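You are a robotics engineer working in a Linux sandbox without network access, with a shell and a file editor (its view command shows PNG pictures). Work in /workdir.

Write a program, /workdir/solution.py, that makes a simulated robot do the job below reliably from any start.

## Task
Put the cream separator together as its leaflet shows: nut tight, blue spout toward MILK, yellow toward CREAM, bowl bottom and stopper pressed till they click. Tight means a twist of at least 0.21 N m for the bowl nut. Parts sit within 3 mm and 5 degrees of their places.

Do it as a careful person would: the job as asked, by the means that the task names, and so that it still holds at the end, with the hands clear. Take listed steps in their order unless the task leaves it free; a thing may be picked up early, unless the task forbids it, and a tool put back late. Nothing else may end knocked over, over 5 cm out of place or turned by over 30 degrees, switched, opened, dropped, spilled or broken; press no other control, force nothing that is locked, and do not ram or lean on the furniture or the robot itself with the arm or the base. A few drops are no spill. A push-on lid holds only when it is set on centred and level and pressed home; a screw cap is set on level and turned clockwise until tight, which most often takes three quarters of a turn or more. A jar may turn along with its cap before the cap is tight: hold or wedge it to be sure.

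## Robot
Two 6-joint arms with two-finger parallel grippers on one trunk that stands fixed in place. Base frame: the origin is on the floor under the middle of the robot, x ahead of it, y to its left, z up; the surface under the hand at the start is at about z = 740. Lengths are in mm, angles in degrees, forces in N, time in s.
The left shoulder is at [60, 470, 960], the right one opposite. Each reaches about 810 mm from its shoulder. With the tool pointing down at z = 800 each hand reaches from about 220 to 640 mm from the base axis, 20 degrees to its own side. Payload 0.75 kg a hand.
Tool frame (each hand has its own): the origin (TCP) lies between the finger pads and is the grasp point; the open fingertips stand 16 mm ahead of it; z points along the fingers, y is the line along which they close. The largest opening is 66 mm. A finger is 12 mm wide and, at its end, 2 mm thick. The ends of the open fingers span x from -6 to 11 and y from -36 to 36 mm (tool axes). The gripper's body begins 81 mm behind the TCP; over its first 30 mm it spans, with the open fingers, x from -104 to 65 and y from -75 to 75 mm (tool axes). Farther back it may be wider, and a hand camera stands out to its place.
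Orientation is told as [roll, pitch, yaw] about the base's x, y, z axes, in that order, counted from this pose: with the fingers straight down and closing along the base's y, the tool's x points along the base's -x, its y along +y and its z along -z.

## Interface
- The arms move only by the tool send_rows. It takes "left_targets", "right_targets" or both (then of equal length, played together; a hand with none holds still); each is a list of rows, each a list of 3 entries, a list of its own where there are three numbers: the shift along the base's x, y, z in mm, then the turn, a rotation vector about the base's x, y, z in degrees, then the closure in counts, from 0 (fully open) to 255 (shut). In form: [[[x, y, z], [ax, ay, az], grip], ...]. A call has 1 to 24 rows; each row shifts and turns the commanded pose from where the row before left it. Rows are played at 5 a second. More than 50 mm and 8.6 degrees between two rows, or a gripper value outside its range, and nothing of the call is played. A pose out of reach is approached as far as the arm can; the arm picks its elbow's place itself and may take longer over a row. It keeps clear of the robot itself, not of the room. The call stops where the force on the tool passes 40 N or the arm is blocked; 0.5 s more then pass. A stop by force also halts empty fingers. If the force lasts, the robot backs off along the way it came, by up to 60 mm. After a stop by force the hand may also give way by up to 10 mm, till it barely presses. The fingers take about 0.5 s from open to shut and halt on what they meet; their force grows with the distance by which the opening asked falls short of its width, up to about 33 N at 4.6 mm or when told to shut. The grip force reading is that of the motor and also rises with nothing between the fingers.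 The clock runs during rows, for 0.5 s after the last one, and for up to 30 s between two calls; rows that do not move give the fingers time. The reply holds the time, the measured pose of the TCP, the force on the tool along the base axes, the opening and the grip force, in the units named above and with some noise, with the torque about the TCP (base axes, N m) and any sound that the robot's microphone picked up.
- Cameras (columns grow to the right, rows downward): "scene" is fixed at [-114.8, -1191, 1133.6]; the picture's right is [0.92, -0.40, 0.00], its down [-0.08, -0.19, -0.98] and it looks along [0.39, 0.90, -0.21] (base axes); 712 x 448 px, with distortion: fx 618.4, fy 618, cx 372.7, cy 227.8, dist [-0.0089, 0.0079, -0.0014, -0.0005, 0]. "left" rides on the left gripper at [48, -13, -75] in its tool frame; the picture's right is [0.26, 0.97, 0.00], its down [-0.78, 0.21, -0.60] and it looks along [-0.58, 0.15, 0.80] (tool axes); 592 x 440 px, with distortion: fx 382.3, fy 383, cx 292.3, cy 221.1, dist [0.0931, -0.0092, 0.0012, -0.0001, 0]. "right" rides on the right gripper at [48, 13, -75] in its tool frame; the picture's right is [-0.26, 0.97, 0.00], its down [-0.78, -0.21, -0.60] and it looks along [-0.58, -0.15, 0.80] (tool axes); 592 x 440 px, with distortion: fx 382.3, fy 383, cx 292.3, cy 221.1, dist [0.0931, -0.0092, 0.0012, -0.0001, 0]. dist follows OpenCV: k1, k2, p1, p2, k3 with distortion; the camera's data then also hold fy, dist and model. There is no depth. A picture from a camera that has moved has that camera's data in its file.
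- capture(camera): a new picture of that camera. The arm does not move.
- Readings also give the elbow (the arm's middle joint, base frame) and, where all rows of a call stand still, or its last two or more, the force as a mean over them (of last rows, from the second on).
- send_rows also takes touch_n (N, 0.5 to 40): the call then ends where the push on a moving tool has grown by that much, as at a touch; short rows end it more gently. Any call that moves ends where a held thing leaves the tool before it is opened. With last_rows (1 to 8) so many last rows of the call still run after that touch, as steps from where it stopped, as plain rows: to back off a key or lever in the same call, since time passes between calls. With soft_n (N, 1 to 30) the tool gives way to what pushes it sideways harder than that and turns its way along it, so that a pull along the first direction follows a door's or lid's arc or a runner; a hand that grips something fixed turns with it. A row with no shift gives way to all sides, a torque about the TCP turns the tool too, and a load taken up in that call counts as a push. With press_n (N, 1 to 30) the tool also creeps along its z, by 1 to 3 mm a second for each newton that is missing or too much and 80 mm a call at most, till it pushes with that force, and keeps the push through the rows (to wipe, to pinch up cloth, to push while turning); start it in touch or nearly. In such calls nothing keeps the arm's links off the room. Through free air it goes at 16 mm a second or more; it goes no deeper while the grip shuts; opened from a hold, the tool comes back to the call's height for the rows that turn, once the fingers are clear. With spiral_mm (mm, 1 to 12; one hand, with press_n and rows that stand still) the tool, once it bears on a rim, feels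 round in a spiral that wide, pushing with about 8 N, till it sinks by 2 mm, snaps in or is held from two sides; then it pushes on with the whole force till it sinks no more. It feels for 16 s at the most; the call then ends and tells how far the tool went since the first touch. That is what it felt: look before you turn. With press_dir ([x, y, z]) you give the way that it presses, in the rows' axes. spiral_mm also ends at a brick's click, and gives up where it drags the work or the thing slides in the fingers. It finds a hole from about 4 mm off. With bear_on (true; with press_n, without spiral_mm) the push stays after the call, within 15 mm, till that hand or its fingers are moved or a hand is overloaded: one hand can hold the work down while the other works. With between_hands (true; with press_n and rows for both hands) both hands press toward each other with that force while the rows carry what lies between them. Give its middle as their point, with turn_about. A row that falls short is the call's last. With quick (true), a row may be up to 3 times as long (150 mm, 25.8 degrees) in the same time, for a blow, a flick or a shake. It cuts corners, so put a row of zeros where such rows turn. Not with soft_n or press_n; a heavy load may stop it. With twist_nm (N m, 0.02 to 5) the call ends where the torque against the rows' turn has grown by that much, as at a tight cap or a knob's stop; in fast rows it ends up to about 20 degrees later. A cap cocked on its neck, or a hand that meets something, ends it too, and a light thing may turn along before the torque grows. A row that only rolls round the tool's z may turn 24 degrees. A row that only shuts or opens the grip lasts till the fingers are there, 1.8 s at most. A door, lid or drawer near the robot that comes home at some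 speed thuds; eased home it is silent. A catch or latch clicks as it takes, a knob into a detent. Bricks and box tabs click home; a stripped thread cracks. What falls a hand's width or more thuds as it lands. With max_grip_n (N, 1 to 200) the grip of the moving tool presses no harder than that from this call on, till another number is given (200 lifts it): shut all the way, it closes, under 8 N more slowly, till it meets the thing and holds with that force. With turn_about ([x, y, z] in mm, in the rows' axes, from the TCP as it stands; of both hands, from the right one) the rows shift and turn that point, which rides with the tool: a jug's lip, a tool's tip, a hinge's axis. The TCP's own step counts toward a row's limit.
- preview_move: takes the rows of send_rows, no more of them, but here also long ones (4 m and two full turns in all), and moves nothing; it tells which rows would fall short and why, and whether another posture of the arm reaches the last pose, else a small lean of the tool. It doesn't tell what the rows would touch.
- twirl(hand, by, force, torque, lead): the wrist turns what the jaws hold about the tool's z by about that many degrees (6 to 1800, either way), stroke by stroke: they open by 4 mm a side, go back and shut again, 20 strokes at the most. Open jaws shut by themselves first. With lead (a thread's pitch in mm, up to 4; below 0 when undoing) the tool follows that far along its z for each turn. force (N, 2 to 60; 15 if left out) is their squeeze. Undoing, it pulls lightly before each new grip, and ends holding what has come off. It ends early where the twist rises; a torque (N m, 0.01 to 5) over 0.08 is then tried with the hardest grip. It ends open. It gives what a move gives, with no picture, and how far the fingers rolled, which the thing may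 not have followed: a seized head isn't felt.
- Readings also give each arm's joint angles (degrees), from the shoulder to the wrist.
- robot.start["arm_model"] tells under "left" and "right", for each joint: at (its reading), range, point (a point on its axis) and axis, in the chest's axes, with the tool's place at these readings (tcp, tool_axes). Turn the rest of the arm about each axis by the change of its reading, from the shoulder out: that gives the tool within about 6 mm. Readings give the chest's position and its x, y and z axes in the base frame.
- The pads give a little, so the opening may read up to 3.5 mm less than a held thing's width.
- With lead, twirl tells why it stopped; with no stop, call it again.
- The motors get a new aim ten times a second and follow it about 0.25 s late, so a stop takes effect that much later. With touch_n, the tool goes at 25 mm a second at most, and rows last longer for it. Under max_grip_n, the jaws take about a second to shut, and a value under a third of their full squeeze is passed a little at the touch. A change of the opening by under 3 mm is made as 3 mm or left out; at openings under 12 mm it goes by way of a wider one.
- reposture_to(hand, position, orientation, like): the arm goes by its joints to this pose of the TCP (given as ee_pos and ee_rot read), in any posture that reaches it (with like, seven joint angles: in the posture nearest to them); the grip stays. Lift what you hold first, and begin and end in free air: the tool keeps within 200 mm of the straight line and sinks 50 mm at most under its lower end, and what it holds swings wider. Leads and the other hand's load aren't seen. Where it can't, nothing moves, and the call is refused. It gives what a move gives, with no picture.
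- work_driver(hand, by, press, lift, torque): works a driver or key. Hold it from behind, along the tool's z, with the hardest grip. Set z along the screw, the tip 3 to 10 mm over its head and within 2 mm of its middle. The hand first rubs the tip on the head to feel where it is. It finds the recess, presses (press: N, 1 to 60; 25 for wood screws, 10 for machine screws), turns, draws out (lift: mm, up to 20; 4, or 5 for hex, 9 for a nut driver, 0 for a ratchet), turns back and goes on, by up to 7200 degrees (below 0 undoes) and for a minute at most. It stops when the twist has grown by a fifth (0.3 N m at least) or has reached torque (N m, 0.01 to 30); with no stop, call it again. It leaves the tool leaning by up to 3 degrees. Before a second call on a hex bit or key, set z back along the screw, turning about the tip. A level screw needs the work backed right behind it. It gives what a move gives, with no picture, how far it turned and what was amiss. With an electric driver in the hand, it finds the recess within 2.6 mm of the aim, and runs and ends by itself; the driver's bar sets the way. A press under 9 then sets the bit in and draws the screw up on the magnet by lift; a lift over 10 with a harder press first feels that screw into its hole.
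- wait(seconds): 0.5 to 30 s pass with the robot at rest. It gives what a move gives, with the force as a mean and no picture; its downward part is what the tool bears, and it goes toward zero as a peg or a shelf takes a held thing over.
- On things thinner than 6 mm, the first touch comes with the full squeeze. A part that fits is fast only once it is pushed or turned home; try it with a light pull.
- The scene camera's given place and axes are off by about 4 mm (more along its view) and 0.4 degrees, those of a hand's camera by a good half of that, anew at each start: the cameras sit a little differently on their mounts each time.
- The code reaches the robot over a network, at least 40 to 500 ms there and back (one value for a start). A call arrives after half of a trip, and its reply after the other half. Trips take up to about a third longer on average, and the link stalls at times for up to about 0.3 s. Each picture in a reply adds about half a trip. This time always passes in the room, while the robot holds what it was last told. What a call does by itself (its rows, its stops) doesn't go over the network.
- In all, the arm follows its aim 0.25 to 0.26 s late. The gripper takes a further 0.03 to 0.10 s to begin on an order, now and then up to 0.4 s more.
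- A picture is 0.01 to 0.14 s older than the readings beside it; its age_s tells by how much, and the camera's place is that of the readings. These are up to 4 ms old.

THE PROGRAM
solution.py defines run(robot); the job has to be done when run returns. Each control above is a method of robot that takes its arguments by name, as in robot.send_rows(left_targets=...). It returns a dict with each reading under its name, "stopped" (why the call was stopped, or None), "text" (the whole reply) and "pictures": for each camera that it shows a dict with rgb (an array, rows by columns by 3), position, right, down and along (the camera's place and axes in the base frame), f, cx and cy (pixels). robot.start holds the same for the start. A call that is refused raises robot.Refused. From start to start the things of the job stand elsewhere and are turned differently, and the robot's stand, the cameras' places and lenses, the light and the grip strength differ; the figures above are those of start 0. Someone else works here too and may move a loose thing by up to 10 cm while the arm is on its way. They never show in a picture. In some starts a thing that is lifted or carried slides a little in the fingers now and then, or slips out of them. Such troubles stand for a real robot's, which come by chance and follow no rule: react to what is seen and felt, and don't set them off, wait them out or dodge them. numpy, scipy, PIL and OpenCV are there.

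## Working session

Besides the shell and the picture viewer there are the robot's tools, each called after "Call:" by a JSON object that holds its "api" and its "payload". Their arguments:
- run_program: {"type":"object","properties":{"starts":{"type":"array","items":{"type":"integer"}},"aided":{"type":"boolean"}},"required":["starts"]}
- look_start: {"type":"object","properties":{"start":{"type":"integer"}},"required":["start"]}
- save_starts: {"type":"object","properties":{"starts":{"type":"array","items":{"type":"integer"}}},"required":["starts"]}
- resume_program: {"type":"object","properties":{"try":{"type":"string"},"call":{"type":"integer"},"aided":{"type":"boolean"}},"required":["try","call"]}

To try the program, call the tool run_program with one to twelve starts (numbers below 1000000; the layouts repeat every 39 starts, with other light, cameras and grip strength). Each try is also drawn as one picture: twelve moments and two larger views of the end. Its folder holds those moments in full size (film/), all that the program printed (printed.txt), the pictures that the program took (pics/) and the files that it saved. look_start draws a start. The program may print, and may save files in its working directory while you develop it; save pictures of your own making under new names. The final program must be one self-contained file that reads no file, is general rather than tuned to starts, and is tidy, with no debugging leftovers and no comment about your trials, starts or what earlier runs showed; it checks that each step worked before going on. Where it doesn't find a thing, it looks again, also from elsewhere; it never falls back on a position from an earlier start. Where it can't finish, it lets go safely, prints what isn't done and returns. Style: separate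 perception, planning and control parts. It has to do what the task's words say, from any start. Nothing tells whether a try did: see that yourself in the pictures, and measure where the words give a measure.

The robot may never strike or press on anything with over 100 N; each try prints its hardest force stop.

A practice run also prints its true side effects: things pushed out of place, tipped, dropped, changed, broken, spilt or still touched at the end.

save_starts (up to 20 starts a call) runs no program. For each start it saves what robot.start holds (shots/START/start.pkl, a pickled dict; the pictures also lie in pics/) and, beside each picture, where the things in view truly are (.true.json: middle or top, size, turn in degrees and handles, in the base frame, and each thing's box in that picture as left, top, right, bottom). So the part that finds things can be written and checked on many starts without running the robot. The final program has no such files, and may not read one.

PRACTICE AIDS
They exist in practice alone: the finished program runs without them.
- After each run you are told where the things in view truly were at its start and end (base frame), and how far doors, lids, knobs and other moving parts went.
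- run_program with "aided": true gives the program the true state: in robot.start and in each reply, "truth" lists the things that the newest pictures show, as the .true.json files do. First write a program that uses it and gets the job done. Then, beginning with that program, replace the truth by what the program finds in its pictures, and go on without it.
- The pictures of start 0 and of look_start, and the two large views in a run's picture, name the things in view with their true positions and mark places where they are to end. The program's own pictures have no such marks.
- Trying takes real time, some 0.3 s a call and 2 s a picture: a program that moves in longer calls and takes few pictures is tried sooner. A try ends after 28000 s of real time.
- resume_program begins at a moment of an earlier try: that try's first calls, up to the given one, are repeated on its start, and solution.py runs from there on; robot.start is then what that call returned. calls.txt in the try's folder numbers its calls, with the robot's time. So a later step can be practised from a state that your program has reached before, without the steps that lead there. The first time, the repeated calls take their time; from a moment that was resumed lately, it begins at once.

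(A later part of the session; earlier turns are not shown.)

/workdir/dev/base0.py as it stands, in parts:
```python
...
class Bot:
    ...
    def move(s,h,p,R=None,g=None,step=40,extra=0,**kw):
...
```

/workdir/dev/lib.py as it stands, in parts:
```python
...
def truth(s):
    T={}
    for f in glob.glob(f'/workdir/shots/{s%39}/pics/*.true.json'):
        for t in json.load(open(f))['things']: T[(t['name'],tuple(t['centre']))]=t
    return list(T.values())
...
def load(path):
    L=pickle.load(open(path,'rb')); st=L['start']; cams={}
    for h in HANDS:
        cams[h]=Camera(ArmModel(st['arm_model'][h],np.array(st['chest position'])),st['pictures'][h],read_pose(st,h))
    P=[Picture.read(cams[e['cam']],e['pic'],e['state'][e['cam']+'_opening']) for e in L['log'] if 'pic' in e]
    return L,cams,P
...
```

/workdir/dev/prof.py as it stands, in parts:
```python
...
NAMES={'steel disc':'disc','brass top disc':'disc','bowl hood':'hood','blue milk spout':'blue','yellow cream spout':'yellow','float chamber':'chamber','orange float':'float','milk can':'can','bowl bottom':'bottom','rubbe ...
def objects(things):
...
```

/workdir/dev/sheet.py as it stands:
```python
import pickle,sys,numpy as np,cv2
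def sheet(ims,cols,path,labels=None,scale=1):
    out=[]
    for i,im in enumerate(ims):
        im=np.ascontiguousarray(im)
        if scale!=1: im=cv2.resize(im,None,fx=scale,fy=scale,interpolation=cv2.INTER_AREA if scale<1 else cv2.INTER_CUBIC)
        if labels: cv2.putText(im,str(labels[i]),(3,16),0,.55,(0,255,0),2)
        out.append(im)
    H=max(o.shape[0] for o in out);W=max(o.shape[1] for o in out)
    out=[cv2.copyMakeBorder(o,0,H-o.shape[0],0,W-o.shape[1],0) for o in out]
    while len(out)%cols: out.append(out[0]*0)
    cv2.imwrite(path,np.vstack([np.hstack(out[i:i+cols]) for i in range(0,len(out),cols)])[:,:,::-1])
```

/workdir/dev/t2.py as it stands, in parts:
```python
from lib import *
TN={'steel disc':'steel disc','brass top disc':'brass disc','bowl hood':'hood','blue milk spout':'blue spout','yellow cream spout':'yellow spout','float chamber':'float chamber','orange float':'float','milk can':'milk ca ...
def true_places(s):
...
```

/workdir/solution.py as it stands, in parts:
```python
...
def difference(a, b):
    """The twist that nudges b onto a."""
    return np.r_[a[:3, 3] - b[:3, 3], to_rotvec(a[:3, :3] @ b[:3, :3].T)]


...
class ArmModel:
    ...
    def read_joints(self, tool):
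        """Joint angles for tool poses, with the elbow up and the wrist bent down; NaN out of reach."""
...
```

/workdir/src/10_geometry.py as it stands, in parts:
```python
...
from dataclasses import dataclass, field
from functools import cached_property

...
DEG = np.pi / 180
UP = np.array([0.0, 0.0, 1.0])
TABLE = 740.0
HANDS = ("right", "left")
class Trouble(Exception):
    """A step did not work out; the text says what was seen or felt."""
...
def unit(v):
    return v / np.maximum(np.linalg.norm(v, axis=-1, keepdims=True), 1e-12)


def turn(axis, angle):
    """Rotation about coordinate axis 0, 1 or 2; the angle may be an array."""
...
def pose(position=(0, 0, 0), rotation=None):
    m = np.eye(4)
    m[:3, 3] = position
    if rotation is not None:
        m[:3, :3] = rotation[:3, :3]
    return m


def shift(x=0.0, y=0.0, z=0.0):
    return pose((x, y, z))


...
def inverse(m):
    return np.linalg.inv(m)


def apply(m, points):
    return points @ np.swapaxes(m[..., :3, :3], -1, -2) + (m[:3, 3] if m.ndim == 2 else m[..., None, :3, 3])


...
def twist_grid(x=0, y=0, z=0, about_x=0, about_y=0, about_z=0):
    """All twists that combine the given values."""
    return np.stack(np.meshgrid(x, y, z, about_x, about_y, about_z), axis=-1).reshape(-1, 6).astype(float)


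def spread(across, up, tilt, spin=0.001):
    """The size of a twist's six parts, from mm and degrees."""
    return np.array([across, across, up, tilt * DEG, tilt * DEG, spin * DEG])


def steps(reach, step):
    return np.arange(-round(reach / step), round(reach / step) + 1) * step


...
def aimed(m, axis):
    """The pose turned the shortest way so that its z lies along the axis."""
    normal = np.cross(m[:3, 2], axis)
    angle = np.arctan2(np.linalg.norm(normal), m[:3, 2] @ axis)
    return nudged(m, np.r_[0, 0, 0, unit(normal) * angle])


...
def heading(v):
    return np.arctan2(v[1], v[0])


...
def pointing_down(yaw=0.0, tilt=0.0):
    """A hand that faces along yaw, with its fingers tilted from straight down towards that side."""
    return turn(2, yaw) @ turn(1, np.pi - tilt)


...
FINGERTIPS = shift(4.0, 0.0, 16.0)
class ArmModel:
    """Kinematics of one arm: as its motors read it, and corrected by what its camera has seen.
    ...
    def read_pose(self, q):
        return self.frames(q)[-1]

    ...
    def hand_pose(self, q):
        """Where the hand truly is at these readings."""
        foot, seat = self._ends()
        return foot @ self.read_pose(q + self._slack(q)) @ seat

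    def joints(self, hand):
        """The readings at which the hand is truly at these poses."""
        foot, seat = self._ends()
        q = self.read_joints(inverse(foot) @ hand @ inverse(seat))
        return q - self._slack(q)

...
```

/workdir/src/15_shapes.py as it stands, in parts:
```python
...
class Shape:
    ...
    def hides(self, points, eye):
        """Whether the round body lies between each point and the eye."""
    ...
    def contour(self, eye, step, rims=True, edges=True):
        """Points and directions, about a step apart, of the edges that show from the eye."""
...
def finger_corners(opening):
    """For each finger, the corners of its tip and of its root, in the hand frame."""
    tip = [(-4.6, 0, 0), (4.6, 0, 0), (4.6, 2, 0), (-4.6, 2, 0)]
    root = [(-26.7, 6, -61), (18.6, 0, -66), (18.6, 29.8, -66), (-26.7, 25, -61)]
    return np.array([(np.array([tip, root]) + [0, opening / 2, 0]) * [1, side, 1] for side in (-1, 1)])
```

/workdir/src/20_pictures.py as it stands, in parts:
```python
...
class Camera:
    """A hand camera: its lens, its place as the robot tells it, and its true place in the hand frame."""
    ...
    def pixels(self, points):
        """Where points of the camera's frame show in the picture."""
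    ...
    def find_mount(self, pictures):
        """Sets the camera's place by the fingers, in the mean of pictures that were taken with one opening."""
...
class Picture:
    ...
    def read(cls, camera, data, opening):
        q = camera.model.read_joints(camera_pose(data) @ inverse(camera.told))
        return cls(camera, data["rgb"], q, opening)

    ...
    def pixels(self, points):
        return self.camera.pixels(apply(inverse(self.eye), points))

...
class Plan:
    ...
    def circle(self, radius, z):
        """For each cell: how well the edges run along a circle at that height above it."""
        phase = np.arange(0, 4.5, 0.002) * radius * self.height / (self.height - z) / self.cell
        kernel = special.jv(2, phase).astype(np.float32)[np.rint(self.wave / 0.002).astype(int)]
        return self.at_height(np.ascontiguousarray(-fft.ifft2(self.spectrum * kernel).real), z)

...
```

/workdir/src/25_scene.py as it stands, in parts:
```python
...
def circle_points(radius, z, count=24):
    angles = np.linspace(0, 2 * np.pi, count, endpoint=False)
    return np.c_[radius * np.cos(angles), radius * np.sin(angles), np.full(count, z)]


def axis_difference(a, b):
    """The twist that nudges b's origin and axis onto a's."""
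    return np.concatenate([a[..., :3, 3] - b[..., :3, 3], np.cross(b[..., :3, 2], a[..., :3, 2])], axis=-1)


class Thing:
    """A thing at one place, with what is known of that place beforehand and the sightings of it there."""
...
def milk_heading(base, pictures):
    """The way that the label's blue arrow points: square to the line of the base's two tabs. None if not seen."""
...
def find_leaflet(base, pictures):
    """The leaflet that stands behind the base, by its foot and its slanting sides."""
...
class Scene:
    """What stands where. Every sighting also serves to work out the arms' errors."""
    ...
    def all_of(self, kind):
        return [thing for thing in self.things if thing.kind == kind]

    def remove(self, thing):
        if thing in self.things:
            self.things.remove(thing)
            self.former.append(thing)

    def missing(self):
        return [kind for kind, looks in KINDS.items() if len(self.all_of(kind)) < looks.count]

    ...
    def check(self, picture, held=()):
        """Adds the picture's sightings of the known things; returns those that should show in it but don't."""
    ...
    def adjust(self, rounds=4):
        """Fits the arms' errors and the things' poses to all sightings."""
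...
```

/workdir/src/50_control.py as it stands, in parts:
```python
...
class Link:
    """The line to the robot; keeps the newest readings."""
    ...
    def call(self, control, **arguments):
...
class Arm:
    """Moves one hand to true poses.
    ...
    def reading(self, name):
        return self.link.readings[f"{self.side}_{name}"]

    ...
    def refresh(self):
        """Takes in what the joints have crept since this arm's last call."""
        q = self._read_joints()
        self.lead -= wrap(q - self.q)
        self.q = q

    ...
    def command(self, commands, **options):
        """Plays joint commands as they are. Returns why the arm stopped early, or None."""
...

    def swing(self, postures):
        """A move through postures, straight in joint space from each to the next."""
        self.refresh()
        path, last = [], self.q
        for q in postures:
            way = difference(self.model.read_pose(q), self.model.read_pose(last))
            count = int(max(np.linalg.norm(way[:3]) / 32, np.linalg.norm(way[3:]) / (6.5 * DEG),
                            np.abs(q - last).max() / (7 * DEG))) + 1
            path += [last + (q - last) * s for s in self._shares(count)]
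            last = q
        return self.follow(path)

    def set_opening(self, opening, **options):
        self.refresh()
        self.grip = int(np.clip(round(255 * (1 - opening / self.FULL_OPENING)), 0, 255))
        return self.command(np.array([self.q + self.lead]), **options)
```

View /workdir/pics/a.png

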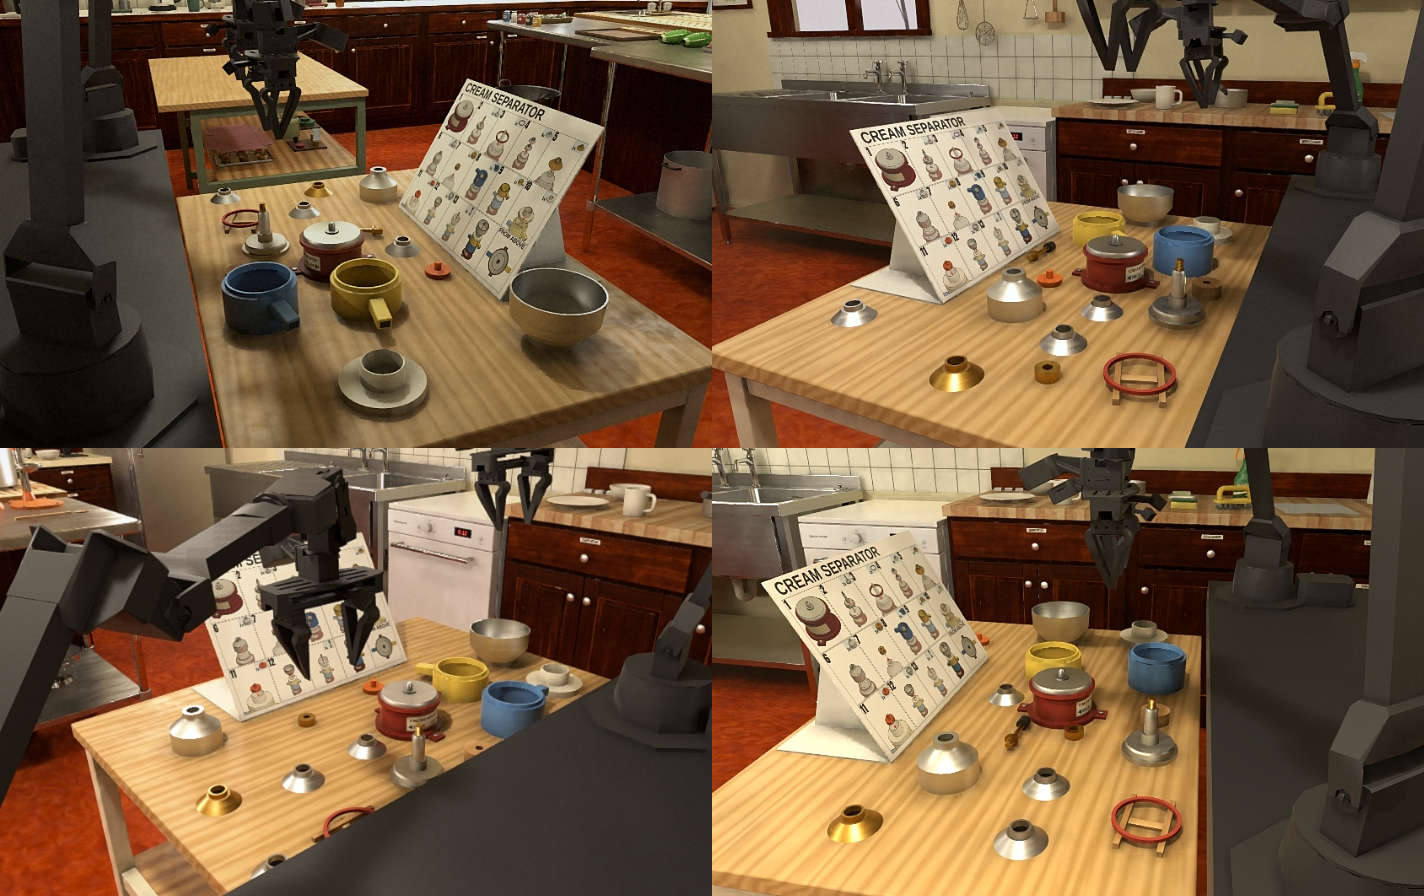

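```bash
cd /workdir; cat > src/30_planning.py <<'E'


# ======================================================================================
# Planning: grips, views and routes
# ======================================================================================

@dataclass(frozen=True)
class Grip:
    """How a part is taken: by its wall at a radius, or (radius 0) across its axis.

    The fingertips go down to the height tip and the fingers' middle crosses the part at the height middle.
    The hand comes in with the opening wide, finds the part to measure width, and lets go with narrow.
    """
    radius: float
    tip: float
    middle: float
    width: float
    wide: float
    narrow: float


GRIPS = {
    "bottom": Grip(0, 42, 54, 19.8, 44, 36),
    "ring": Grip(40.85, 1.2, 3.5, 5.1, 22, 13),
    "disc": Grip(0, 15, 19, 27, 48, 38),
    "hood": Grip(0, 55.5, 60.5, 36, 56, 48),
    "nut": Grip(0, 3.5, 8.5, 31.6, 52, 44),
    "blue": Grip(47.7, 59, 62.5, 3.8, 22, 12),
    "yellow": Grip(47.7, 47, 50.5, 3.8, 22, 12),
    "chamber": Grip(0, 21, 30, 55.2, 66, 66),
    "float": Grip(0, 12, 18, 11.8, 32, 20),
    "can": Grip(63.65, 60, 70, 2.5, 24, 14),
    "stopper": Grip(0, 0, KNOB, 18.4, 38, 32),
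}

TURNS = np.arange(0, 360, 10) * DEG
APPROACH = 60.0


def holds(kind):
    """The hand's possible poses on a part, each with its cost."""
    grip = GRIPS[kind]
    if kind == "stopper":
        return [(abs(tilt - 50) / 25, shift(z=KNOB) @ pointing_down(0, tilt * DEG) @ shift(z=5))
                for tilt in range(35, 71, 5)]
    found = []
    for tilt in np.array([0, 5, -5, 10, -10, 15, -15, 20, -20, 25, 30, 35, 40]) * DEG:
        depth = (grip.middle - grip.tip - 3.0 * abs(np.sin(tilt))) / np.cos(tilt)
        for side in (1, -1) if grip.radius else (0,):
            hand = shift(0, side * grip.radius, grip.middle) @ pointing_down(0, tilt) @ shift(z=depth)
            cost = abs(tilt) / (25 * DEG) + (tilt / (20 * DEG)) ** 2
            found += [(cost, turn(2, angle) @ hand) for angle in (TURNS if SHAPES[kind].blocks else [0])]
    return found


@cache
def hand_points(opening):
    """Points over the fingers, the camera and the gripper's body, and the room that each needs about it."""
    levels = np.array([0, 0.04, 0.08, 0.13, 0.2, 0.3, 0.4, 0.55, 0.7, 0.85, 1, 1.25])[:, None, None]
    fingers = np.concatenate([tip + (root - tip) * levels for tip, root in finger_corners(opening)])
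    fingers = np.concatenate([fingers, (fingers + np.roll(fingers, 1, axis=1)) / 2]).reshape(-1, 3)
    body = twist_grid(np.linspace(-103, 56, 8), np.linspace(-70, 70, 7), [-102, -130])[:, :3]
    body = np.vstack([body, twist_grid([35, 55], [-25, 0, 25], -90)[:, :3]])
    wrist = twist_grid(z=[-160, -190, -216])[:, :3]
    return (np.vstack([fingers, body, wrist]),
            np.r_[np.zeros(len(fingers)), np.full(len(body), 8.0), np.full(len(wrist), 48.0)])


@cache
def part_points(kind):
    shape = SHAPES[kind]
    points = [circle_points(r, z, int(8 + r / 3)) for r, z in shape.outline[:-1]]
    points += [twist_grid(np.linspace(*block[:2], 4), block[2:4], block[4:6])[:, :3] for block in shape.blocks]
    return np.vstack(points)


def strain(model, q):
    """The cost of postures: high near a joint's end and with the forearm rolled, infinite out of reach."""
    room = model.room(q) / DEG
    cost = np.maximum(1 - room / 22, 0) ** 2 * 3 + np.nan_to_num(q[..., 3] / (75 * DEG)) ** 2
    return np.where(room > 4, cost + np.nan_to_num(q[..., 5] / (200 * DEG)) ** 2, np.inf)


def cheapest(costs, extra):
    """The index and total of the least cost, where extra(index) is worked out only while it can matter."""
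    best, least = None, np.inf
    for index in np.argsort(costs):
        if costs[index] >= least:
            break
        total = costs[index] + extra(index)
        if total < least:
            best, least = index, total
    return best, least


def squeeze(gap, least, ample):
    """The cost of passing something by this gap."""
    return np.inf if gap < least else 3 * max(1 - (gap - least) / (ample - least), 0) ** 2


@dataclass
class Goal:
    """Where a part is to go, from how far above it comes down, and whether its turn about its axis matters."""
    pose: np.ndarray
    above: float
    keyed: bool


@dataclass
class Carry:
    """One arm's way to take a part to a goal: the hand's poses on the part as it lies and as it ends."""
    cost: float
    side: str
    pick: np.ndarray
    place: np.ndarray


class Planner:
    """Plans among a set of things. A load is a held part's kind and its pose in the hand frame."""

    def __init__(self, cameras, things):
        self.cameras = cameras
        self.things = list(things)

    def gaps(self, side, q, opening, load=None, close=()):
        """For each posture, the least distance of arm and load from anything. The close things may come nearer."""
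        model = self.cameras[side].model
        points, needs = hand_points(round(opening))
        if load is not None:
            carried = apply(load[1], part_points(load[0]))
            points, needs = np.vstack([points, carried]), np.r_[needs, np.zeros(len(carried))]
        forearm = apply(model.frames(q)[3], twist_grid(z=-np.arange(40, 280, 40))[:, :3])
        points = np.concatenate([apply(model.hand_pose(q), points), forearm], axis=1)
        needs = np.r_[needs, np.full(forearm.shape[1], 40.0)]
        x, y, z = np.moveaxis(points, -1, 0)
        gaps = np.minimum(z - TABLE + (8 if close else 0), np.maximum(x - 185, z - 845))
        gaps = np.minimum(gaps, np.maximum(np.hypot(x - model.shoulder[0], np.abs(y) - abs(model.shoulder[1])) - 95,
                                           z - 1010))
        for thing in self.things:
            middle = apply(thing.pose, np.array([0, 0, thing.shape.height / 2]))
            reach = np.hypot(thing.shape.radius, thing.shape.height / 2) + 40 + needs
            near = ((points - middle) ** 2).sum(axis=-1) < reach ** 2
            if near.any():
                distance = thing.shape.distance(apply(inverse(thing.pose), points[near]))
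                gaps[near] = np.minimum(gaps[near], distance + (8 if thing in close else 0))
        return (gaps - needs).min(axis=1)

    def _best_turn(self, side, part, hold, turns, moves, opening, close):
        """The cheapest turn of a hold about the part's axis, where the hand also makes the moves from it."""
        model = self.cameras[side].model
        q = model.joints(np.stack([move(hand) for hand in [part @ turn(2, turns) @ hold] for move in moves], axis=1))
        smooth = np.abs(np.diff(q, axis=1)).max(axis=(1, 2)) < 60 * DEG
        costs = np.where(smooth, strain(model, q).max(axis=1), np.inf)
        index, cost = cheapest(costs, lambda k: squeeze(self.gaps(side, q[k], opening, close=close).min(), 4, 9))
        return (None if index is None else turn(2, turns[index]) @ hold), cost

    def pick(self, side, thing, hold):
        turns = np.zeros(1) if thing.shape.blocks else TURNS
        if thing.kind == "stopper":
            turns = heading(thing.pose[2, :2]) + np.pi + steps(15, 5) * DEG
        moves = [lambda hand: shift(z=20) @ hand] + [lambda hand, back=back: hand @ shift(z=-back)
                                                     for back in (0, 15, 35, APPROACH)]
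        close = [thing] + [other for other in self.things if other.kind == "rest" and thing.kind == "ring"]
        return self._best_turn(side, thing.pose, hold, turns, moves, GRIPS[thing.kind].wide, close)

    def place(self, side, kind, goal, hold):
        turns = np.zeros(1) if goal.keyed else TURNS
        if kind == "stopper" and goal.pose[2, 2] < 0.5:
            turns = heading(goal.pose[2, :2]) + np.pi + steps(15, 5) * DEG
        moves = [lambda hand, up=up: shift(z=up * goal.above) @ hand for up in (1, 0.6, 0.3, 0)]
        moves += [lambda hand, back=back: hand @ shift(z=-back) for back in (20, 45)]
        final = Thing(kind, goal.pose, None)
        close = [thing for thing in self.things if thing.placed] + [final]
        return self._best_turn(side, goal.pose, hold, turns, moves, GRIPS[kind].narrow, close)

    def carry(self, thing, goal, sides=HANDS):
        """The best way for one arm to take the thing to the goal, or None."""
        options = [(cost, side, hold) for side in sides for cost, hold in holds(thing.kind)]
        rest = Planner(self.cameras, [other for other in self.things if other is not thing])
        carries = {}

        def extra(index):
            cost, side, hold = options[index]
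            pick, pick_cost = self.pick(side, thing, hold)
            if pick is None:
                return np.inf
            place, place_cost = rest.place(side, thing.kind, goal, hold)
            carries[index] = Carry(cost + pick_cost + place_cost, side, pick, place)
            return pick_cost + place_cost

        return carries.get(cheapest([option[0] for option in options], extra)[0])

    def route(self, side, start, end, opening, load=None):
        """Postures that lead from start to end clear of everything."""
        model = self.cameras[side].model
        ends = self.gaps(side, np.array([start, end]), opening, load)
        routes = [[end]]
        for lift, tuck in itertools.product((30, 70, 120, 180, 250, 330), (1, 0.8, 0.55)):
            hands = model.hand_pose(np.array([start, end]))
            level = hands[:, 2, 3].min() + lift
            up, down = (self._raised(model, hand, level, 1) for hand in hands)
            inner = [self._raised(model, hand, level, tuck) for hand in hands] if tuck < 1 else []
            routes += [[up, *inner, down, end], [up, *inner[:1], end], [*inner[1:], down, end]]
        routes = [np.array([start, *route]) for route in routes]
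        routes = [route for route in routes if (model.room(route[1:-1]) > 2 * DEG).all()]
        lengths = [np.linalg.norm(np.diff(route, axis=0) * [3, 3, 2, 1, 1, 0.5], axis=1).sum() for route in routes]

        def extra(index):
            q = np.vstack([np.linspace(a, b, int(np.abs((b - a) * [3, 3, 2, 1, 1, 0.7]).max() / (4 * DEG)) + 2)
                           for a, b in zip(routes[index], routes[index][1:])])
            tips = model.hand_pose(q)[:, :3, 3]
            eased = np.min([gap + 0.25 * np.linalg.norm(tips - tip, axis=1) - 2
                            for gap, tip in zip(ends, tips[[0, -1]])], axis=0)
            return 4 * squeeze((self.gaps(side, q, opening, load) - np.minimum(eased, 24)).min(), -10, 0)

        index, _ = cheapest(lengths, extra)
        if index is None:
            raise Trouble(f"the {side} arm has no clear way")
        return routes[index][1:]

    @staticmethod
    def _raised(model, hand, level, tuck):
        """The posture with the hand raised to a level, and drawn in as far as asked or needed."""
        wrist = apply(hand, np.array([0, 0, -model.tool - FINGERTIPS[2, 3]])) - model.shoulder
        height = wrist[2] + max(level - hand[2, 3], 0)
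        out = np.hypot(*wrist[:2])
        farthest = np.sqrt(max(max(np.linalg.norm(wrist), 575) ** 2 - height ** 2, 0))
        scale = min(max(tuck, min(270 / out, 1)), farthest / out)
        return model.joints(shift(*(wrist[:2] * (scale - 1)), height - wrist[2]) @ hand)

    def view(self, postures, point, distance, shun=()):
        """The side and posture for a good look at a point, from the arms' postures; not from near the shunned places."""
        options = []
        for side, start in postures.items():
            camera = self.cameras[side]
            lens = camera.mount[:3, 3]
            ray = unit([-10, 0, 0] - lens)
            facing = inverse(aimed(np.eye(4), -ray))
            slants = np.array([np.eye(4)] + [turn(2, a) @ turn(1, s * DEG) for a in TURNS[::4] for s in (15, 30)])
            frames = (pose(point) @ slants @ shift(z=distance))[:, None] @ turn(2, TURNS[::2])
            frames = frames.reshape(-1, 4, 4)
            q = camera.model.joints(frames @ facing @ pose(-lens))
            costs = strain(camera.model, q) + 12 * (1 - frames[:, 2, 2]) + 0.3 * np.abs(q - start).sum(axis=1)
            for place in shun:
                costs += 3 * np.exp(-((frames[:, :3, 3] - place) ** 2).sum(axis=1) / 90 ** 2)
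            options += [(cost, side, posture, frame[:3, 3]) for cost, posture, frame in zip(costs, q, frames)
                        if np.isfinite(cost)]
        patch = point + np.vstack([circle_points(25, 0, 8), np.zeros(3)])

        def extra(index):
            _, side, q, eye = options[index]
            hidden = np.zeros(len(patch), bool)
            for thing in self.things:
                local = inverse(thing.pose)
                if 20 < np.linalg.norm((thing.place - point)[:2]) < 200:
                    hidden |= thing.shape.hides(apply(local, patch), apply(local, eye))
            return 5 * hidden.mean() + squeeze(self.gaps(side, q[None], 66)[0], 15, 30)

        index, _ = cheapest([option[0] for option in options], extra)
        return None if index is None else options[index][1:3]
E
sed -i 's/^from functools import cached_property/from functools import cache, cached_property/' src/10_geometry.py
cat > src/35_job.py <<'E'


# ======================================================================================
# Planning: the leaflet's steps
# ======================================================================================

@dataclass(frozen=True)
class Step:
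    """A part, the height of its foot above the table when it is home, and that at which it begins to fit closely."""
    name: str
    kind: str
    seat: float
    entry: float


STEPS = (
    Step("bowl bottom", "bottom", 69, 83),
    Step("rubber ring", "ring", 77, 89),
    Step("first steel disc", "disc", 90, 133),
    Step("second steel disc", "disc", 98, 133),
    Step("third steel disc", "disc", 106, 133),
    Step("brass disc", "disc", 114, 133),
    Step("bowl hood", "hood", 82, 90),
    Step("bowl nut", "nut", 147, 161),
    Step("blue spout", "blue", 58, 67),
    Step("yellow spout", "yellow", 116, 123),
    Step("float chamber", "chamber", 162, 169),
    Step("float", "float", 175, 201),
    Step("milk can", "can", 188, 201),
    Step("stopper", "stopper", 203, 218),
)


def seat_of(step, base, milk):
    """The goal of a step's part on the base, whose label points to MILK along the heading milk."""
    earlier = STEPS[:STEPS.index(step)]
    top = max([base.shape.height] + [other.seat + SHAPES[other.kind].height for other in earlier])
    at = pose(base.place + step.seat * UP, turn(2, milk + np.pi * (step.kind == "yellow")))
    return Goal(at, top + 14 - step.seat, keyed=bool(SHAPES[step.kind].blocks))
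E
cat > dev/t10.py <<'E'
from lib import *
from t2 import TN
def fake(s):
    st=pickle.load(open(f'shots/{s}/start.pkl','rb')); cams={}
    for h in HANDS: cams[h]=Camera(ArmModel(st['arm_model'][h],np.array(st['chest position'])),st['pictures'][h],read_pose(st,h))
    T=truth(s); things=[]; rng=np.random.default_rng(s)
    hold={0:(260,0),18:(260,-100)}.get(s) or [t['centre'][:2] for t in T if 'holder' in t['name']][0]
    base=Thing('base',pose([hold[0]+160,hold[1],740]),None); things+=[base,Thing('leaflet',pose(base.place+[195,0,0]),None)]
    for t in T:
        if t['name'] in NAMES:
            n,c=objects([t])[0]; th=Thing(n,pose(c,turn(2,t['yaw']*DEG+np.pi*(n=='blue'))),None); th.brass='brass' in t['name']; things.append(th)
            if n=='ring': things.append(Thing('rest',pose(c-[0,0,9]),None))
        if t['name']=='can stopper':
            for k in range(50):
                at=pose(t['centre'])@turn(2,rng.uniform(0,7))@turn(1,t['tilt']*DEG)@shift(z=-44)
                if all(o.shape.distance(apply(inverse(o.pose)@at,part_points('stopper'))).min()>0 for o in things): break
            things.append(Thing('stopper',at,None))
    return cams,things,base
if __name__=='__main__':
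  for s in [int(a) for a in sys.argv[1:]] or range(39):
    cams,things,base=fake(s); out=[]; t0=time.time(); base.placed=True
    for step in STEPS:
        c=[t for t in things if t.kind==step.kind and not t.placed and getattr(t,'brass',False)==('brass' in step.name)]
        goal=seat_of(step,base,np.pi/2)
        if c:
            th=c[0]; pl=Planner(cams,things).carry(th,goal); things.remove(th)
            out.append(f"{step.kind[:3]}:"+(f"{pl.side[0].upper()}{np.arccos(-pl.place[2,2])/DEG:.0f}/{pl.cost:.1f}" if pl else '--'))
        n=Thing(step.kind,goal.pose,None); n.placed=True; things.append(n)
    print(s,base.place[:2].astype(int),' '.join(out),f'{time.time()-t0:.0f}s')
E
export OMP_NUM_THREADS=1; python dev/t10.py $(seq 0 2 38) > /tmp/a.txt & python dev/t10.py $(seq 1 2 38); wait; cat /tmp/a.txt
```

```text
1 [420 -50] bot:R10/0.9 rin:-- dis:L20/2.0 dis:L20/2.2 dis:L20/2.3 dis:L20/1.9 hoo:L25/2.6 nut:L20/3.1 blu:R0/0.8 yel:R0/0.0 cha:R5/0.5 flo:R15/1.2 can:R0/0.1 sto:-- 4s
3 [ 420 -100] bot:R0/0.0 rin:-- dis:R15/2.4 dis:L30/4.4 dis:L30/4.3 dis:L30/4.3 hoo:L35/4.7 nut:-- blu:R0/0.8 yel:R0/0.0 cha:R0/0.0 flo:R20/2.5 can:R0/0.0 sto:L50/0.9 4s
5 [420 -50] bot:R10/1.0 rin:-- dis:R20/3.5 dis:L20/2.5 dis:L20/2.2 dis:L20/1.9 hoo:L25/2.6 nut:R0/0.1 blu:R0/0.8 yel:R0/0.0 cha:R5/0.3 flo:R10/0.9 can:R0/0.5 sto:-- 3s
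7 [ 420 -100] bot:R0/0.0 rin:-- dis:R10/1.0 dis:L30/4.3 dis:L30/4.3 dis:L30/4.2 hoo:L35/4.9 nut:L40/7.4 blu:R0/0.8 yel:R0/0.0 cha:R0/0.0 flo:R0/0.2 can:R0/0.0 sto:-- 3s
9 [ 420 -100] bot:R0/0.2 rin:-- dis:L30/3.8 dis:L30/4.3 dis:L30/4.3 dis:L30/4.1 hoo:L35/4.8 nut:R0/0.2 blu:R0/0.8 yel:R0/0.2 cha:R0/0.1 flo:R20/3.5 can:R0/0.0 sto:-- 3s
11 [ 420 -200] bot:R0/0.0 rin:-- dis:R20/3.3 dis:R15/1.7 dis:-- dis:-- hoo:-- nut:R0/0.8 blu:R0/0.8 yel:R0/0.0 cha:R0/0.0 flo:R0/0.1 can:R0/0.0 sto:-- 5s
13 [420   0] bot:L5/0.6 rin:-- dis:L10/0.7 dis:L10/0.7 dis:L40/7.8 dis:L10/0.7 hoo:L15/1.2 nut:L10/0.9 blu:R5/1.3 yel:R0/0.3 cha:R10/1.3 flo:L20/6.8 can:R10/0.9 sto:-- 4s
15 [ 420 -100] bot:R0/0.1 rin:-- dis:R10/0.9 dis:L30/4.2 dis:L30/4.3 dis:L30/3.8 hoo:L35/4.7 nut:L35/6.3 blu:R0/0.8 yel:R0/0.0 cha:R0/0.0 flo:R5/1.1 can:R0/0.2 sto:-- 4s
17 [ 470 -200] bot:R0/0.0 rin:-- dis:R0/0.5 dis:R25/3.9 dis:-- dis:-- hoo:-- nut:-- blu:R0/0.7 yel:R0/0.0 cha:R0/0.0 flo:R0/0.0 can:R0/0.5 sto:-- 5s
19 [ 420 -200] bot:R0/0.0 rin:-- dis:R25/4.1 dis:R10/0.9 dis:-- dis:R0/0.3 hoo:-- nut:R20/2.3 blu:R0/0.8 yel:R0/0.0 cha:R0/0.0 flo:-- can:R0/0.0 sto:-- 7s
21 [ 420 -200] bot:R0/0.0 rin:-- dis:R15/1.9 dis:-- dis:R5/0.6 dis:R10/0.8 hoo:R25/4.3 nut:-- blu:R0/0.8 yel:R0/0.0 cha:R0/0.0 flo:R0/0.1 can:R0/0.0 sto:-- 6s
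23 [ 420 -100] bot:R0/0.0 rin:-- dis:L30/4.6 dis:L30/4.3 dis:L30/4.4 dis:L30/3.9 hoo:L35/5.0 nut:R15/2.3 blu:R0/0.8 yel:R0/0.0 cha:R0/0.2 flo:R5/1.2 can:R0/0.0 sto:-- 4s
25 [ 470 -150] bot:R0/0.0 rin:-- dis:R10/0.9 dis:-- dis:-- dis:-- hoo:R30/5.5 nut:-- blu:R0/0.8 yel:R0/0.0 cha:R0/0.0 flo:R20/4.2 can:R10/1.7 sto:-- 5s
27 [420   0] bot:L5/0.6 rin:-- dis:R20/2.7 dis:L10/0.7 dis:L10/0.8 dis:L10/0.7 hoo:L15/1.2 nut:L20/2.7 blu:R0/0.9 yel:R0/0.3 cha:R10/1.4 flo:R40/8.3 can:R10/0.9 sto:-- 5s
29 [ 420 -100] bot:R0/0.1 rin:-- dis:R10/1.1 dis:R10/1.2 dis:L30/4.3 dis:L30/3.8 hoo:L35/5.1 nut:L40/6.8 blu:R0/0.8 yel:R0/0.0 cha:R0/0.2 flo:R0/0.2 can:R0/0.0 sto:-- 3s
31 [ 420 -100] bot:R0/0.2 rin:-- dis:R15/2.0 dis:L30/4.3 dis:L30/4.2 dis:L30/4.5 hoo:R20/2.5 nut:R10/2.5 blu:R0/0.8 yel:R0/0.0 cha:R0/0.0 flo:R15/1.8 can:R0/0.0 sto:-- 4s
33 [ 420 -150] bot:R0/0.0 rin:-- dis:L40/7.5 dis:L40/7.4 dis:L40/7.5 dis:L40/7.5 hoo:R5/0.3 nut:-- blu:R0/0.8 yel:R0/0.0 cha:R0/0.0 flo:R0/0.1 can:R0/0.0 sto:-- 6s
35 [ 420 -100] bot:R0/0.2 rin:-- dis:R0/1.3 dis:R20/3.1 dis:L30/4.4 dis:L30/4.3 hoo:L35/4.9 nut:L40/9.0 blu:R0/0.8 yel:R0/0.0 cha:R0/0.0 flo:R5/0.7 can:R0/0.0 sto:-- 4s
37 [ 470 -150] bot:R0/0.0 rin:-- dis:R25/3.7 dis:R10/1.2 dis:-- dis:-- hoo:-- nut:R5/2.1 blu:R0/0.8 yel:R0/0.1 cha:R0/0.0 flo:-- can:R0/0.0 sto:R50/0.6 5s
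0 [420   0] bot:L5/0.6 dis:L10/0.7 dis:L10/0.8 dis:L20/2.1 dis:L10/0.7 hoo:L25/3.5 blu:R0/0.9 yel:R0/0.2 cha:R10/1.4 flo:R15/1.3 can:R10/0.9 sto:-- 2s
2 [ 420 -150] bot:R0/0.0 rin:-- dis:R10/1.2 dis:L40/7.4 dis:L40/7.3 dis:L40/7.4 hoo:R20/2.3 nut:R10/1.5 blu:R0/0.7 yel:R0/0.0 cha:R0/0.0 flo:R0/0.0 can:R0/0.4 sto:-- 4s
4 [ 420 -100] bot:R5/0.5 rin:-- dis:L30/3.9 dis:L30/3.9 dis:L30/4.3 dis:L30/4.3 hoo:L35/5.0 nut:R10/1.0 blu:R0/0.8 yel:R0/0.0 cha:R0/0.0 flo:R0/0.2 can:R0/0.0 sto:-- 3s
6 [ 420 -150] bot:R0/0.0 rin:-- dis:R10/1.3 dis:R25/3.4 dis:L40/7.4 dis:L40/7.3 hoo:-- nut:L40/7.1 blu:R0/0.8 yel:R0/0.1 cha:R0/0.0 flo:-- can:R0/0.0 sto:-- 4s
8 [470 -50] bot:R15/1.9 rin:-- dis:R25/4.0 dis:L30/4.0 dis:L30/4.1 dis:L30/4.0 hoo:L30/3.8 nut:L25/3.4 blu:R0/0.8 yel:R0/0.2 cha:R10/1.1 flo:R15/1.2 can:R10/0.7 sto:L55/2.8 2s
10 [ 420 -100] bot:R0/0.1 rin:-- dis:R5/2.0 dis:L30/3.9 dis:L30/4.4 dis:L30/4.3 hoo:L35/4.9 nut:-- blu:R0/0.7 yel:R0/0.2 cha:R0/0.0 flo:-- can:R0/0.0 sto:-- 5s
12 [ 420 -150] bot:R0/0.0 rin:-- dis:L40/7.4 dis:L40/7.4 dis:L40/7.4 dis:L40/7.5 hoo:R10/0.9 nut:L40/7.1 blu:R0/0.8 yel:R0/0.0 cha:R0/0.2 flo:R0/0.1 can:R0/0.0 sto:-- 4s
14 [ 470 -100] bot:L35/6.0 rin:-- dis:R30/5.7 dis:-- dis:L40/6.5 dis:L40/6.4 hoo:L40/6.6 nut:R10/2.9 blu:R0/0.8 yel:R0/0.0 cha:R5/0.3 flo:-- can:R0/0.2 sto:-- 4s
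16 [ 470 -250] bot:R0/0.1 rin:-- dis:R10/0.8 dis:R30/5.6 dis:R25/4.1 dis:-- hoo:R25/3.2 nut:R0/0.0 blu:R0/0.7 yel:R0/0.0 cha:R0/0.0 flo:-- can:R0/0.0 sto:-- 6s
18 [ 420 -100] bot:R0/0.1 rin:-- dis:R0/0.5 dis:L30/4.3 dis:L30/4.3 dis:L30/4.1 hoo:L35/4.8 nut:L30/4.3 blu:R0/0.8 yel:R0/0.0 cha:R0/0.2 flo:R20/3.8 can:R0/0.0 sto:-- 5s
20 [ 420 -300] bot:R0/0.0 rin:-- dis:R0/0.0 dis:R0/0.1 dis:R10/1.7 dis:R25/3.6 hoo:-- nut:R5/0.8 blu:R0/0.7 yel:R0/0.2 cha:R0/0.0 flo:R0/0.2 can:R0/0.0 sto:-- 6s
22 [ 420 -100] bot:L30/3.7 rin:-- dis:R10/1.3 dis:L30/4.3 dis:L30/4.4 dis:L30/4.3 hoo:L35/4.8 nut:R0/0.0 blu:R0/0.8 yel:R0/0.0 cha:R0/0.0 flo:R15/1.8 can:R0/0.0 sto:-- 6s
24 [470 -50] bot:R10/0.8 rin:-- dis:L30/3.8 dis:-- dis:L30/3.5 dis:L30/4.0 hoo:L30/4.4 nut:L25/3.4 blu:R0/0.8 yel:R0/0.2 cha:R10/1.0 flo:R20/2.9 can:R10/0.7 sto:-- 3s
26 [ 420 -100] bot:R0/0.2 rin:-- dis:R10/1.5 dis:L30/4.0 dis:L30/4.3 dis:L30/4.2 hoo:L35/4.6 nut:R0/0.1 blu:R0/0.8 yel:R0/0.0 cha:R0/0.1 flo:-- can:R0/0.0 sto:-- 4s
28 [ 420 -100] bot:R0/0.1 rin:-- dis:R0/0.5 dis:L30/4.3 dis:L30/4.5 dis:L30/4.0 hoo:L35/4.9 nut:L35/5.1 blu:R0/0.7 yel:R0/0.0 cha:R0/0.0 flo:-- can:R0/0.0 sto:-- 4s
30 [ 420 -100] bot:R0/0.1 rin:-- dis:R20/3.4 dis:L30/4.3 dis:L30/4.3 dis:L30/3.8 hoo:L35/4.9 nut:R5/0.5 blu:R0/0.8 yel:R0/0.1 cha:R0/0.0 flo:R0/0.3 can:R0/0.0 sto:-- 3s
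32 [ 470 -100] bot:R0/0.1 rin:-- dis:-- dis:R35/6.3 dis:L40/6.5 dis:L40/6.4 hoo:L40/6.7 nut:L35/6.4 blu:R0/0.8 yel:R0/0.0 cha:R5/0.3 flo:R10/1.3 can:R15/2.0 sto:-- 3s
34 [ 470 -150] bot:R0/0.0 rin:-- dis:R10/1.1 dis:R35/6.4 dis:-- dis:-- hoo:-- nut:-- blu:R0/0.7 yel:R0/0.0 cha:R0/0.0 flo:-- can:R0/0.0 sto:-- 5s
36 [ 420 -150] bot:R0/0.0 rin:-- dis:R5/0.6 dis:R30/5.0 dis:L40/7.3 dis:L40/7.4 hoo:R25/4.0 nut:R5/1.0 blu:R0/0.8 yel:R0/0.0 cha:R0/0.1 flo:-- can:R0/0.0 sto:L60/1.3 5s
38 [420 -50] bot:R5/0.5 rin:-- dis:L25/3.7 dis:L20/2.2 dis:L20/2.3 dis:L20/1.9 hoo:L25/2.6 nut:-- blu:R0/0.8 yel:R0/0.0 cha:R5/0.5 flo:R15/1.6 can:R0/0.1 sto:-- 5s
```

```bash
cd /workdir
python - <<'E'
p='/workdir/src/30_planning.py'; s=open(p).read()
s=s.replace('''        return [(abs(tilt - 50) / 25, shift(z=KNOB) @ pointing_down(0, tilt * DEG) @ shift(z=5))
                for tilt in range(35, 71, 5)]
''','''        return [(abs(tilt - 55) / 25, shift(z=KNOB) @ pointing_down(0, tilt * DEG) @ turn(2, roll) @ shift(z=5))
                for tilt in range(40, 76, 5) for roll in (0, np.pi)]
''')
open(p,'w').write(s)
p='/workdir/src/35_job.py'; s=open(p).read()
s=s.replace('''    entry: float

''','''    entry: float
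    drop: float = 0.0

''').replace('''"ring", 77, 89)''','''"ring", 77, 89, drop=10.5)''').replace('''    at = pose(base.place + step.seat * UP, turn(2, milk + np.pi * (step.kind == "yellow")))
    return Goal(at, top + 14 - step.seat,''','''    at = pose(base.place + (step.seat + step.drop) * UP, turn(2, milk + np.pi * (step.kind == "yellow")))
    return Goal(at, top + 14 - step.seat - step.drop,''')
open(p,'w').write(s)
p='/workdir/src/50_control.py'; s=open(p).read()
s=s.replace('''    def swing(self, postures):''','''    def settle(self, goal, tolerance=0.5, tries=4):
        """A straight move, repeated until the fingertips are within the tolerance of the goal."""
        for _ in range(tries):
            stop = self.line(goal)
            if stop or np.linalg.norm(difference(goal, self.pose)[:3]) < tolerance:
                break
        return stop

    def swing(self, postures):''')
open(p,'w').write(s)
E
cat > src/60_skills.py <<'E'


# ======================================================================================
# Control: looking, fetching and fitting
# ======================================================================================

class Worker:
    """Both arms with their cameras, and what they know of the table."""

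    SURVEY = {"right": ((330, -520), (570, -500), (570, -290), (330, -310), (330, -100), (570, -90)),
              "left": ((330, 260), (600, 300), (540, 170), (570, 0), (330, 50))}

    def __init__(self, robot):
        self.link = Link(robot)
        self.arms = {side: Arm(self.link, side) for side in HANDS}
        self.cameras = {side: Camera(arm.model, robot.start["pictures"][side], arm.read_pose())
                        for side, arm in self.arms.items()}
        self.scene = Scene(list(self.cameras.values()))
        self.side = "right"
        self.load = None
        self.milk = None

    @property
    def arm(self):
        return self.arms[self.side]

    @property
    def planner(self):
        return Planner(self.cameras, self.scene.things + self.scene.fixtures)

    @property
    def base(self):
        return self.scene.all_of("base")[0]

    # ---------------------------------------------------------------- moving

    def travel(self, q):
        arm = self.arm
        arm.refresh()
        stop = arm.swing(self.planner.route(self.side, arm.q, q, arm.opening, self.load))
        if stop:
            raise Trouble(f"the {self.side} arm was stopped on its way: {stop}")

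    def park(self):
        model = self.arm.model
        outwards = 15 * DEG * np.sign(model.shoulder[1])
        self.travel(model.joints(pose(model.shoulder + [250, 250 * outwards, 10], pointing_down(outwards))))

    def use(self, side):
        """Takes the other arm out of the way first."""
        if side != self.side:
            self.park()
            self.side = side

    # ---------------------------------------------------------------- looking

    def picture(self):
        data = self.link.call("capture", camera=self.side)["pictures"][self.side]
        return Picture.read(self.cameras[self.side], data, self.arm.opening)

    def held_thing(self, picture):
        kind, in_hand = self.load
        return Thing(kind, self.arm.model.hand_pose(picture.q) @ in_hand, None)

    def look(self):
        """A picture that refines the scene. Returns it, and the things that it shows to be gone."""
        picture = self.picture()
        gone = self.scene.check(picture, [self.held_thing(picture)] if self.load else [])
        self.scene.adjust()
        return picture, gone

    def go_see(self, point, distance, sides=HANDS, shun=()):
        view = self.planner.view({side: self.arms[side].q for side in sides}, point, distance, shun)
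        if view is None:
            return False
        self.use(view[0])
        self.travel(view[1])
        return True

    def survey(self):
        self.scene.fixtures = [Thing("leaflet", shift(600, y, TABLE), None) for y in (-430, 0, 430)]
        pictures = []
        self.side = "left"
        for side, spots in self.SURVEY.items():
            own = [self.picture() for spot in spots if self.go_see(np.r_[spot, TABLE], 310, [side])]
            self.cameras[side].find_mount(own)
            pictures += own
        self.scene.survey(pictures)
        self.pictures = pictures
        self.base.placed = True
        self.milk = milk_heading(self.base, pictures)
        self.scene.fixtures = [find_leaflet(self.base, pictures)]
        self.scene.fixtures += [Thing("rest", pose(ring.place * [1, 1, 0] + TABLE * UP), None)
                                for ring in self.scene.all_of("ring")]

    # ---------------------------------------------------------------- fetching

    def take(self, thing, carry):
        grip = GRIPS[thing.kind]
        self.use(carry.side)
        arm = self.arm
        self.travel(arm.model.joints(thing.pose @ carry.pick @ shift(z=-APPROACH)))
        picture, gone = self.look()
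        if thing in gone:
            raise Trouble("it has moved")
        arm.set_opening(grip.wide)
        goal = thing.pose @ carry.pick
        for back in (18, 6):
            arm.line(goal @ shift(z=-back))
        arm.settle(goal)
        note("at grip", miss=difference(arm.pose, goal))
        arm.set_opening(0)
        note("closed", miss=difference(arm.pose, goal), opening=arm.opening, width=grip.width)
        self.scene.remove(thing)
        self.load = thing.kind, inverse(arm.pose) @ thing.pose
        arm.line(shift(z=20) @ goal)
        self.inspect()

    def inspect(self):
        """Finds how the load lies in the hand."""
        picture = self.picture()
        held = self.held_thing(picture)
        seen = picture.fit(held.shape, held.pose, spread(3, 3, 4, 0.01), twist_grid(*[steps(3, 0.75)] * 3), edges=False)
        note("in hand", support=seen.support, share=seen.share, moved=axis_difference(seen.pose, held.pose),
             opening=self.arm.opening, draw=(picture, [(held.shape, seen.pose)]))
        self.load = held.kind, seen.in_hand

    def hand_for(self, at):
        return at @ inverse(self.load[1])
E
cat > dev/harness.py <<'E'


import pickle, time, os, traceback
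np.set_printoptions(precision=2,suppress=True,linewidth=220)
class DEV: n=0; calls=0; link=None; log=[]; t0=time.time(); quiet=False
def dev_draw(p,items,s=1):
    im=cv2.resize(p.rgb.astype(np.uint8),None,fx=s,fy=s,interpolation=cv2.INTER_CUBIC)
    for shape,at in items:
        X,_,_=p.contour(shape,at,4,())
        for u,v in (p.pixels(apply(at,X))+.5)*s-.5: cv2.circle(im,(int(round(u)),int(round(v))),0,(0,255,255),-1)
    return im[::-1,::-1]
def note(what,draw=None,**k):
    out=[]
    for a,v in k.items():
        if isinstance(v,np.ndarray) and v.shape==(6,) and not a.startswith('q'): v=v/[1,1,1,DEG,DEG,DEG]
        if isinstance(v,np.ndarray) and a.startswith('q'): v=v/DEG
        out.append(f'{a}={v:.2f}' if isinstance(v,(float,np.floating)) else f'{a}={v}')
    if draw:
        cv2.imwrite(f'n{DEV.calls:04d}_{what.replace(" ","_")}.jpg',dev_draw(*draw)[:,:,::-1])
    line=f'[{DEV.calls}] {what} '+' '.join(out)
    open('notes.txt','a').write(line+'\n')
_call=Link.call
def _logged(self,control,**a):
    r=_call(self,control,**a); DEV.calls+=1
    keep={k:v for k,v in r.items() if k not in('pictures','truth')}
    if control=='capture': keep['pic']=r['pictures'][a['camera']]; keep['state']={k:v for k,v in self.readings.items() if k not in('pictures','truth')}
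    pickle.dump((DEV.calls,control,a,keep),open('calls.pkl','ab'))
    odd={k:v for k,v in r.items() if not k.startswith(('left_','right_','chest','right joints','left joints')) and k not in('text','time_s','pictures','truth') and v}
    if odd: note('reply',**{k.replace(' ','_'):v for k,v in odd.items()})
    return r
Link.call=_logged
class _P(pickle.Pickler):
    def persistent_id(s,o):
        if isinstance(o,type) and globals().get(o.__name__) is o: return ('g',o.__name__)
        if isinstance(o,Shape):
            for k,v in SHAPES.items():
                if v is o: return ('s',k)
        if isinstance(o,Link): return ('l',)
        if isinstance(o,Picture): return ('p',o.camera.model.shoulder[1]>0,o.rgb.astype(np.uint8),o.q,o.opening)
class _U(pickle.Unpickler):
    def persistent_load(s,i):
        if i[0]=='p':
            p=Picture(None,*i[2:]); s.pics.append((p,'left' if i[1] else 'right')); return p
        return globals()[i[1]] if i[0]=='g' else SHAPES[i[1]] if i[0]=='s' else s.link
def save(w,name):
    _P(open(f'ck_{name}.pkl','wb')).dump((w,DEV.calls)); note('checkpoint '+name,call=DEV.calls,t=time.time()-DEV.t0)
def restore(path,robot=None):
    u=_U(open(path,'rb')); u.link=robot and Link(robot); u.pics=[]
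    w,DEV.calls=u.load()
    for p,h in u.pics: p.camera=w.cameras[h]
    return w
E
cat > dev/build.sh <<'E'
#!/bin/bash
# build.sh [dev run file]
cd /workdir
if [ -z "$1" ]; then cat src/*.py > solution.py; else cat src/*.py dev/harness.py $1 > solution.py; fi
python -m py_compile solution.py
E
chmod +x dev/build.sh
cat >> dev/lib.py <<'E'
exec(compile(open('/workdir/dev/harness.py').read(),'harness','exec'))
def note(what,draw=None,**k): print(what,k)
def calls(run):
    f=open(glob.glob(f'/workdir/runs/{run}*')[0]+'/calls.pkl','rb'); out=[]
    while True:
        try: out.append(pickle.load(f))
        except EOFError: return out
E
cat > dev/e4.py <<'E'

def run(robot):
    w=Worker(robot); w.survey()
    note('survey',missing=w.scene.missing(),milk=w.milk,things=[(t.kind,t.place.round(),len(t.sightings)) for t in w.scene.things],leaflet=w.scene.fixtures[0].place-w.base.place)
    save(w,'survey')
    step=STEPS[0]; th=w.scene.all_of('bottom')[0]; goal=seat_of(step,w.base,np.pi/2)
    c=w.planner.carry(th,goal); w.take(th,c); arm=w.arm
    at=goal.pose@c.place@inverse(c.pick)
    part=aimed(arm.pose@w.load[1],UP)
    H=lambda z: w.hand_for(pose(w.base.place+z*UP,aimed(goal.pose@c.place@w.load[1],UP)))
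    w.travel(arm.model.joints(H(step.seat+goal.above))); note('hover',miss=difference(arm.pose,H(step.seat+goal.above)))
    w.inspect()
    for z in (step.entry+7,step.entry+2):
        arm.line(H(z)); note('down',z=z,miss=difference(arm.pose,H(z)),f=arm.reading('ft_force'))
    save(w,'entry')
    for z in (78,74,72,70,69):
        arm.line(H(z),free=False); note('down',z=z,miss=difference(arm.pose,H(z)),f=arm.reading('ft_force'),qlead=arm.lead)
    for k in range(14):
        arm.refresh(); cmd=arm.model.read_pose(arm.q+arm.lead)
        st=arm.command(arm.model.read_joints(shift(z=-3)@cmd)[None])
        note('push',miss=difference(arm.pose,H(69)),f=arm.reading('ft_force'),tq=arm.reading('wrist_torque'),qlead=arm.lead,q=arm.q)
        if st or arm.reading('ft_force')[2]>33: break
    w.inspect()
    arm.line(shift(z=0.5)@arm.pose); note('eased',f=arm.reading('ft_force'),qlead=arm.lead)
    arm.set_opening(66); w.load=None; arm.line(arm.pose@shift(z=-60)); w.picture()
E
dev/build.sh dev/e4.py
```

```text
(no output)
```

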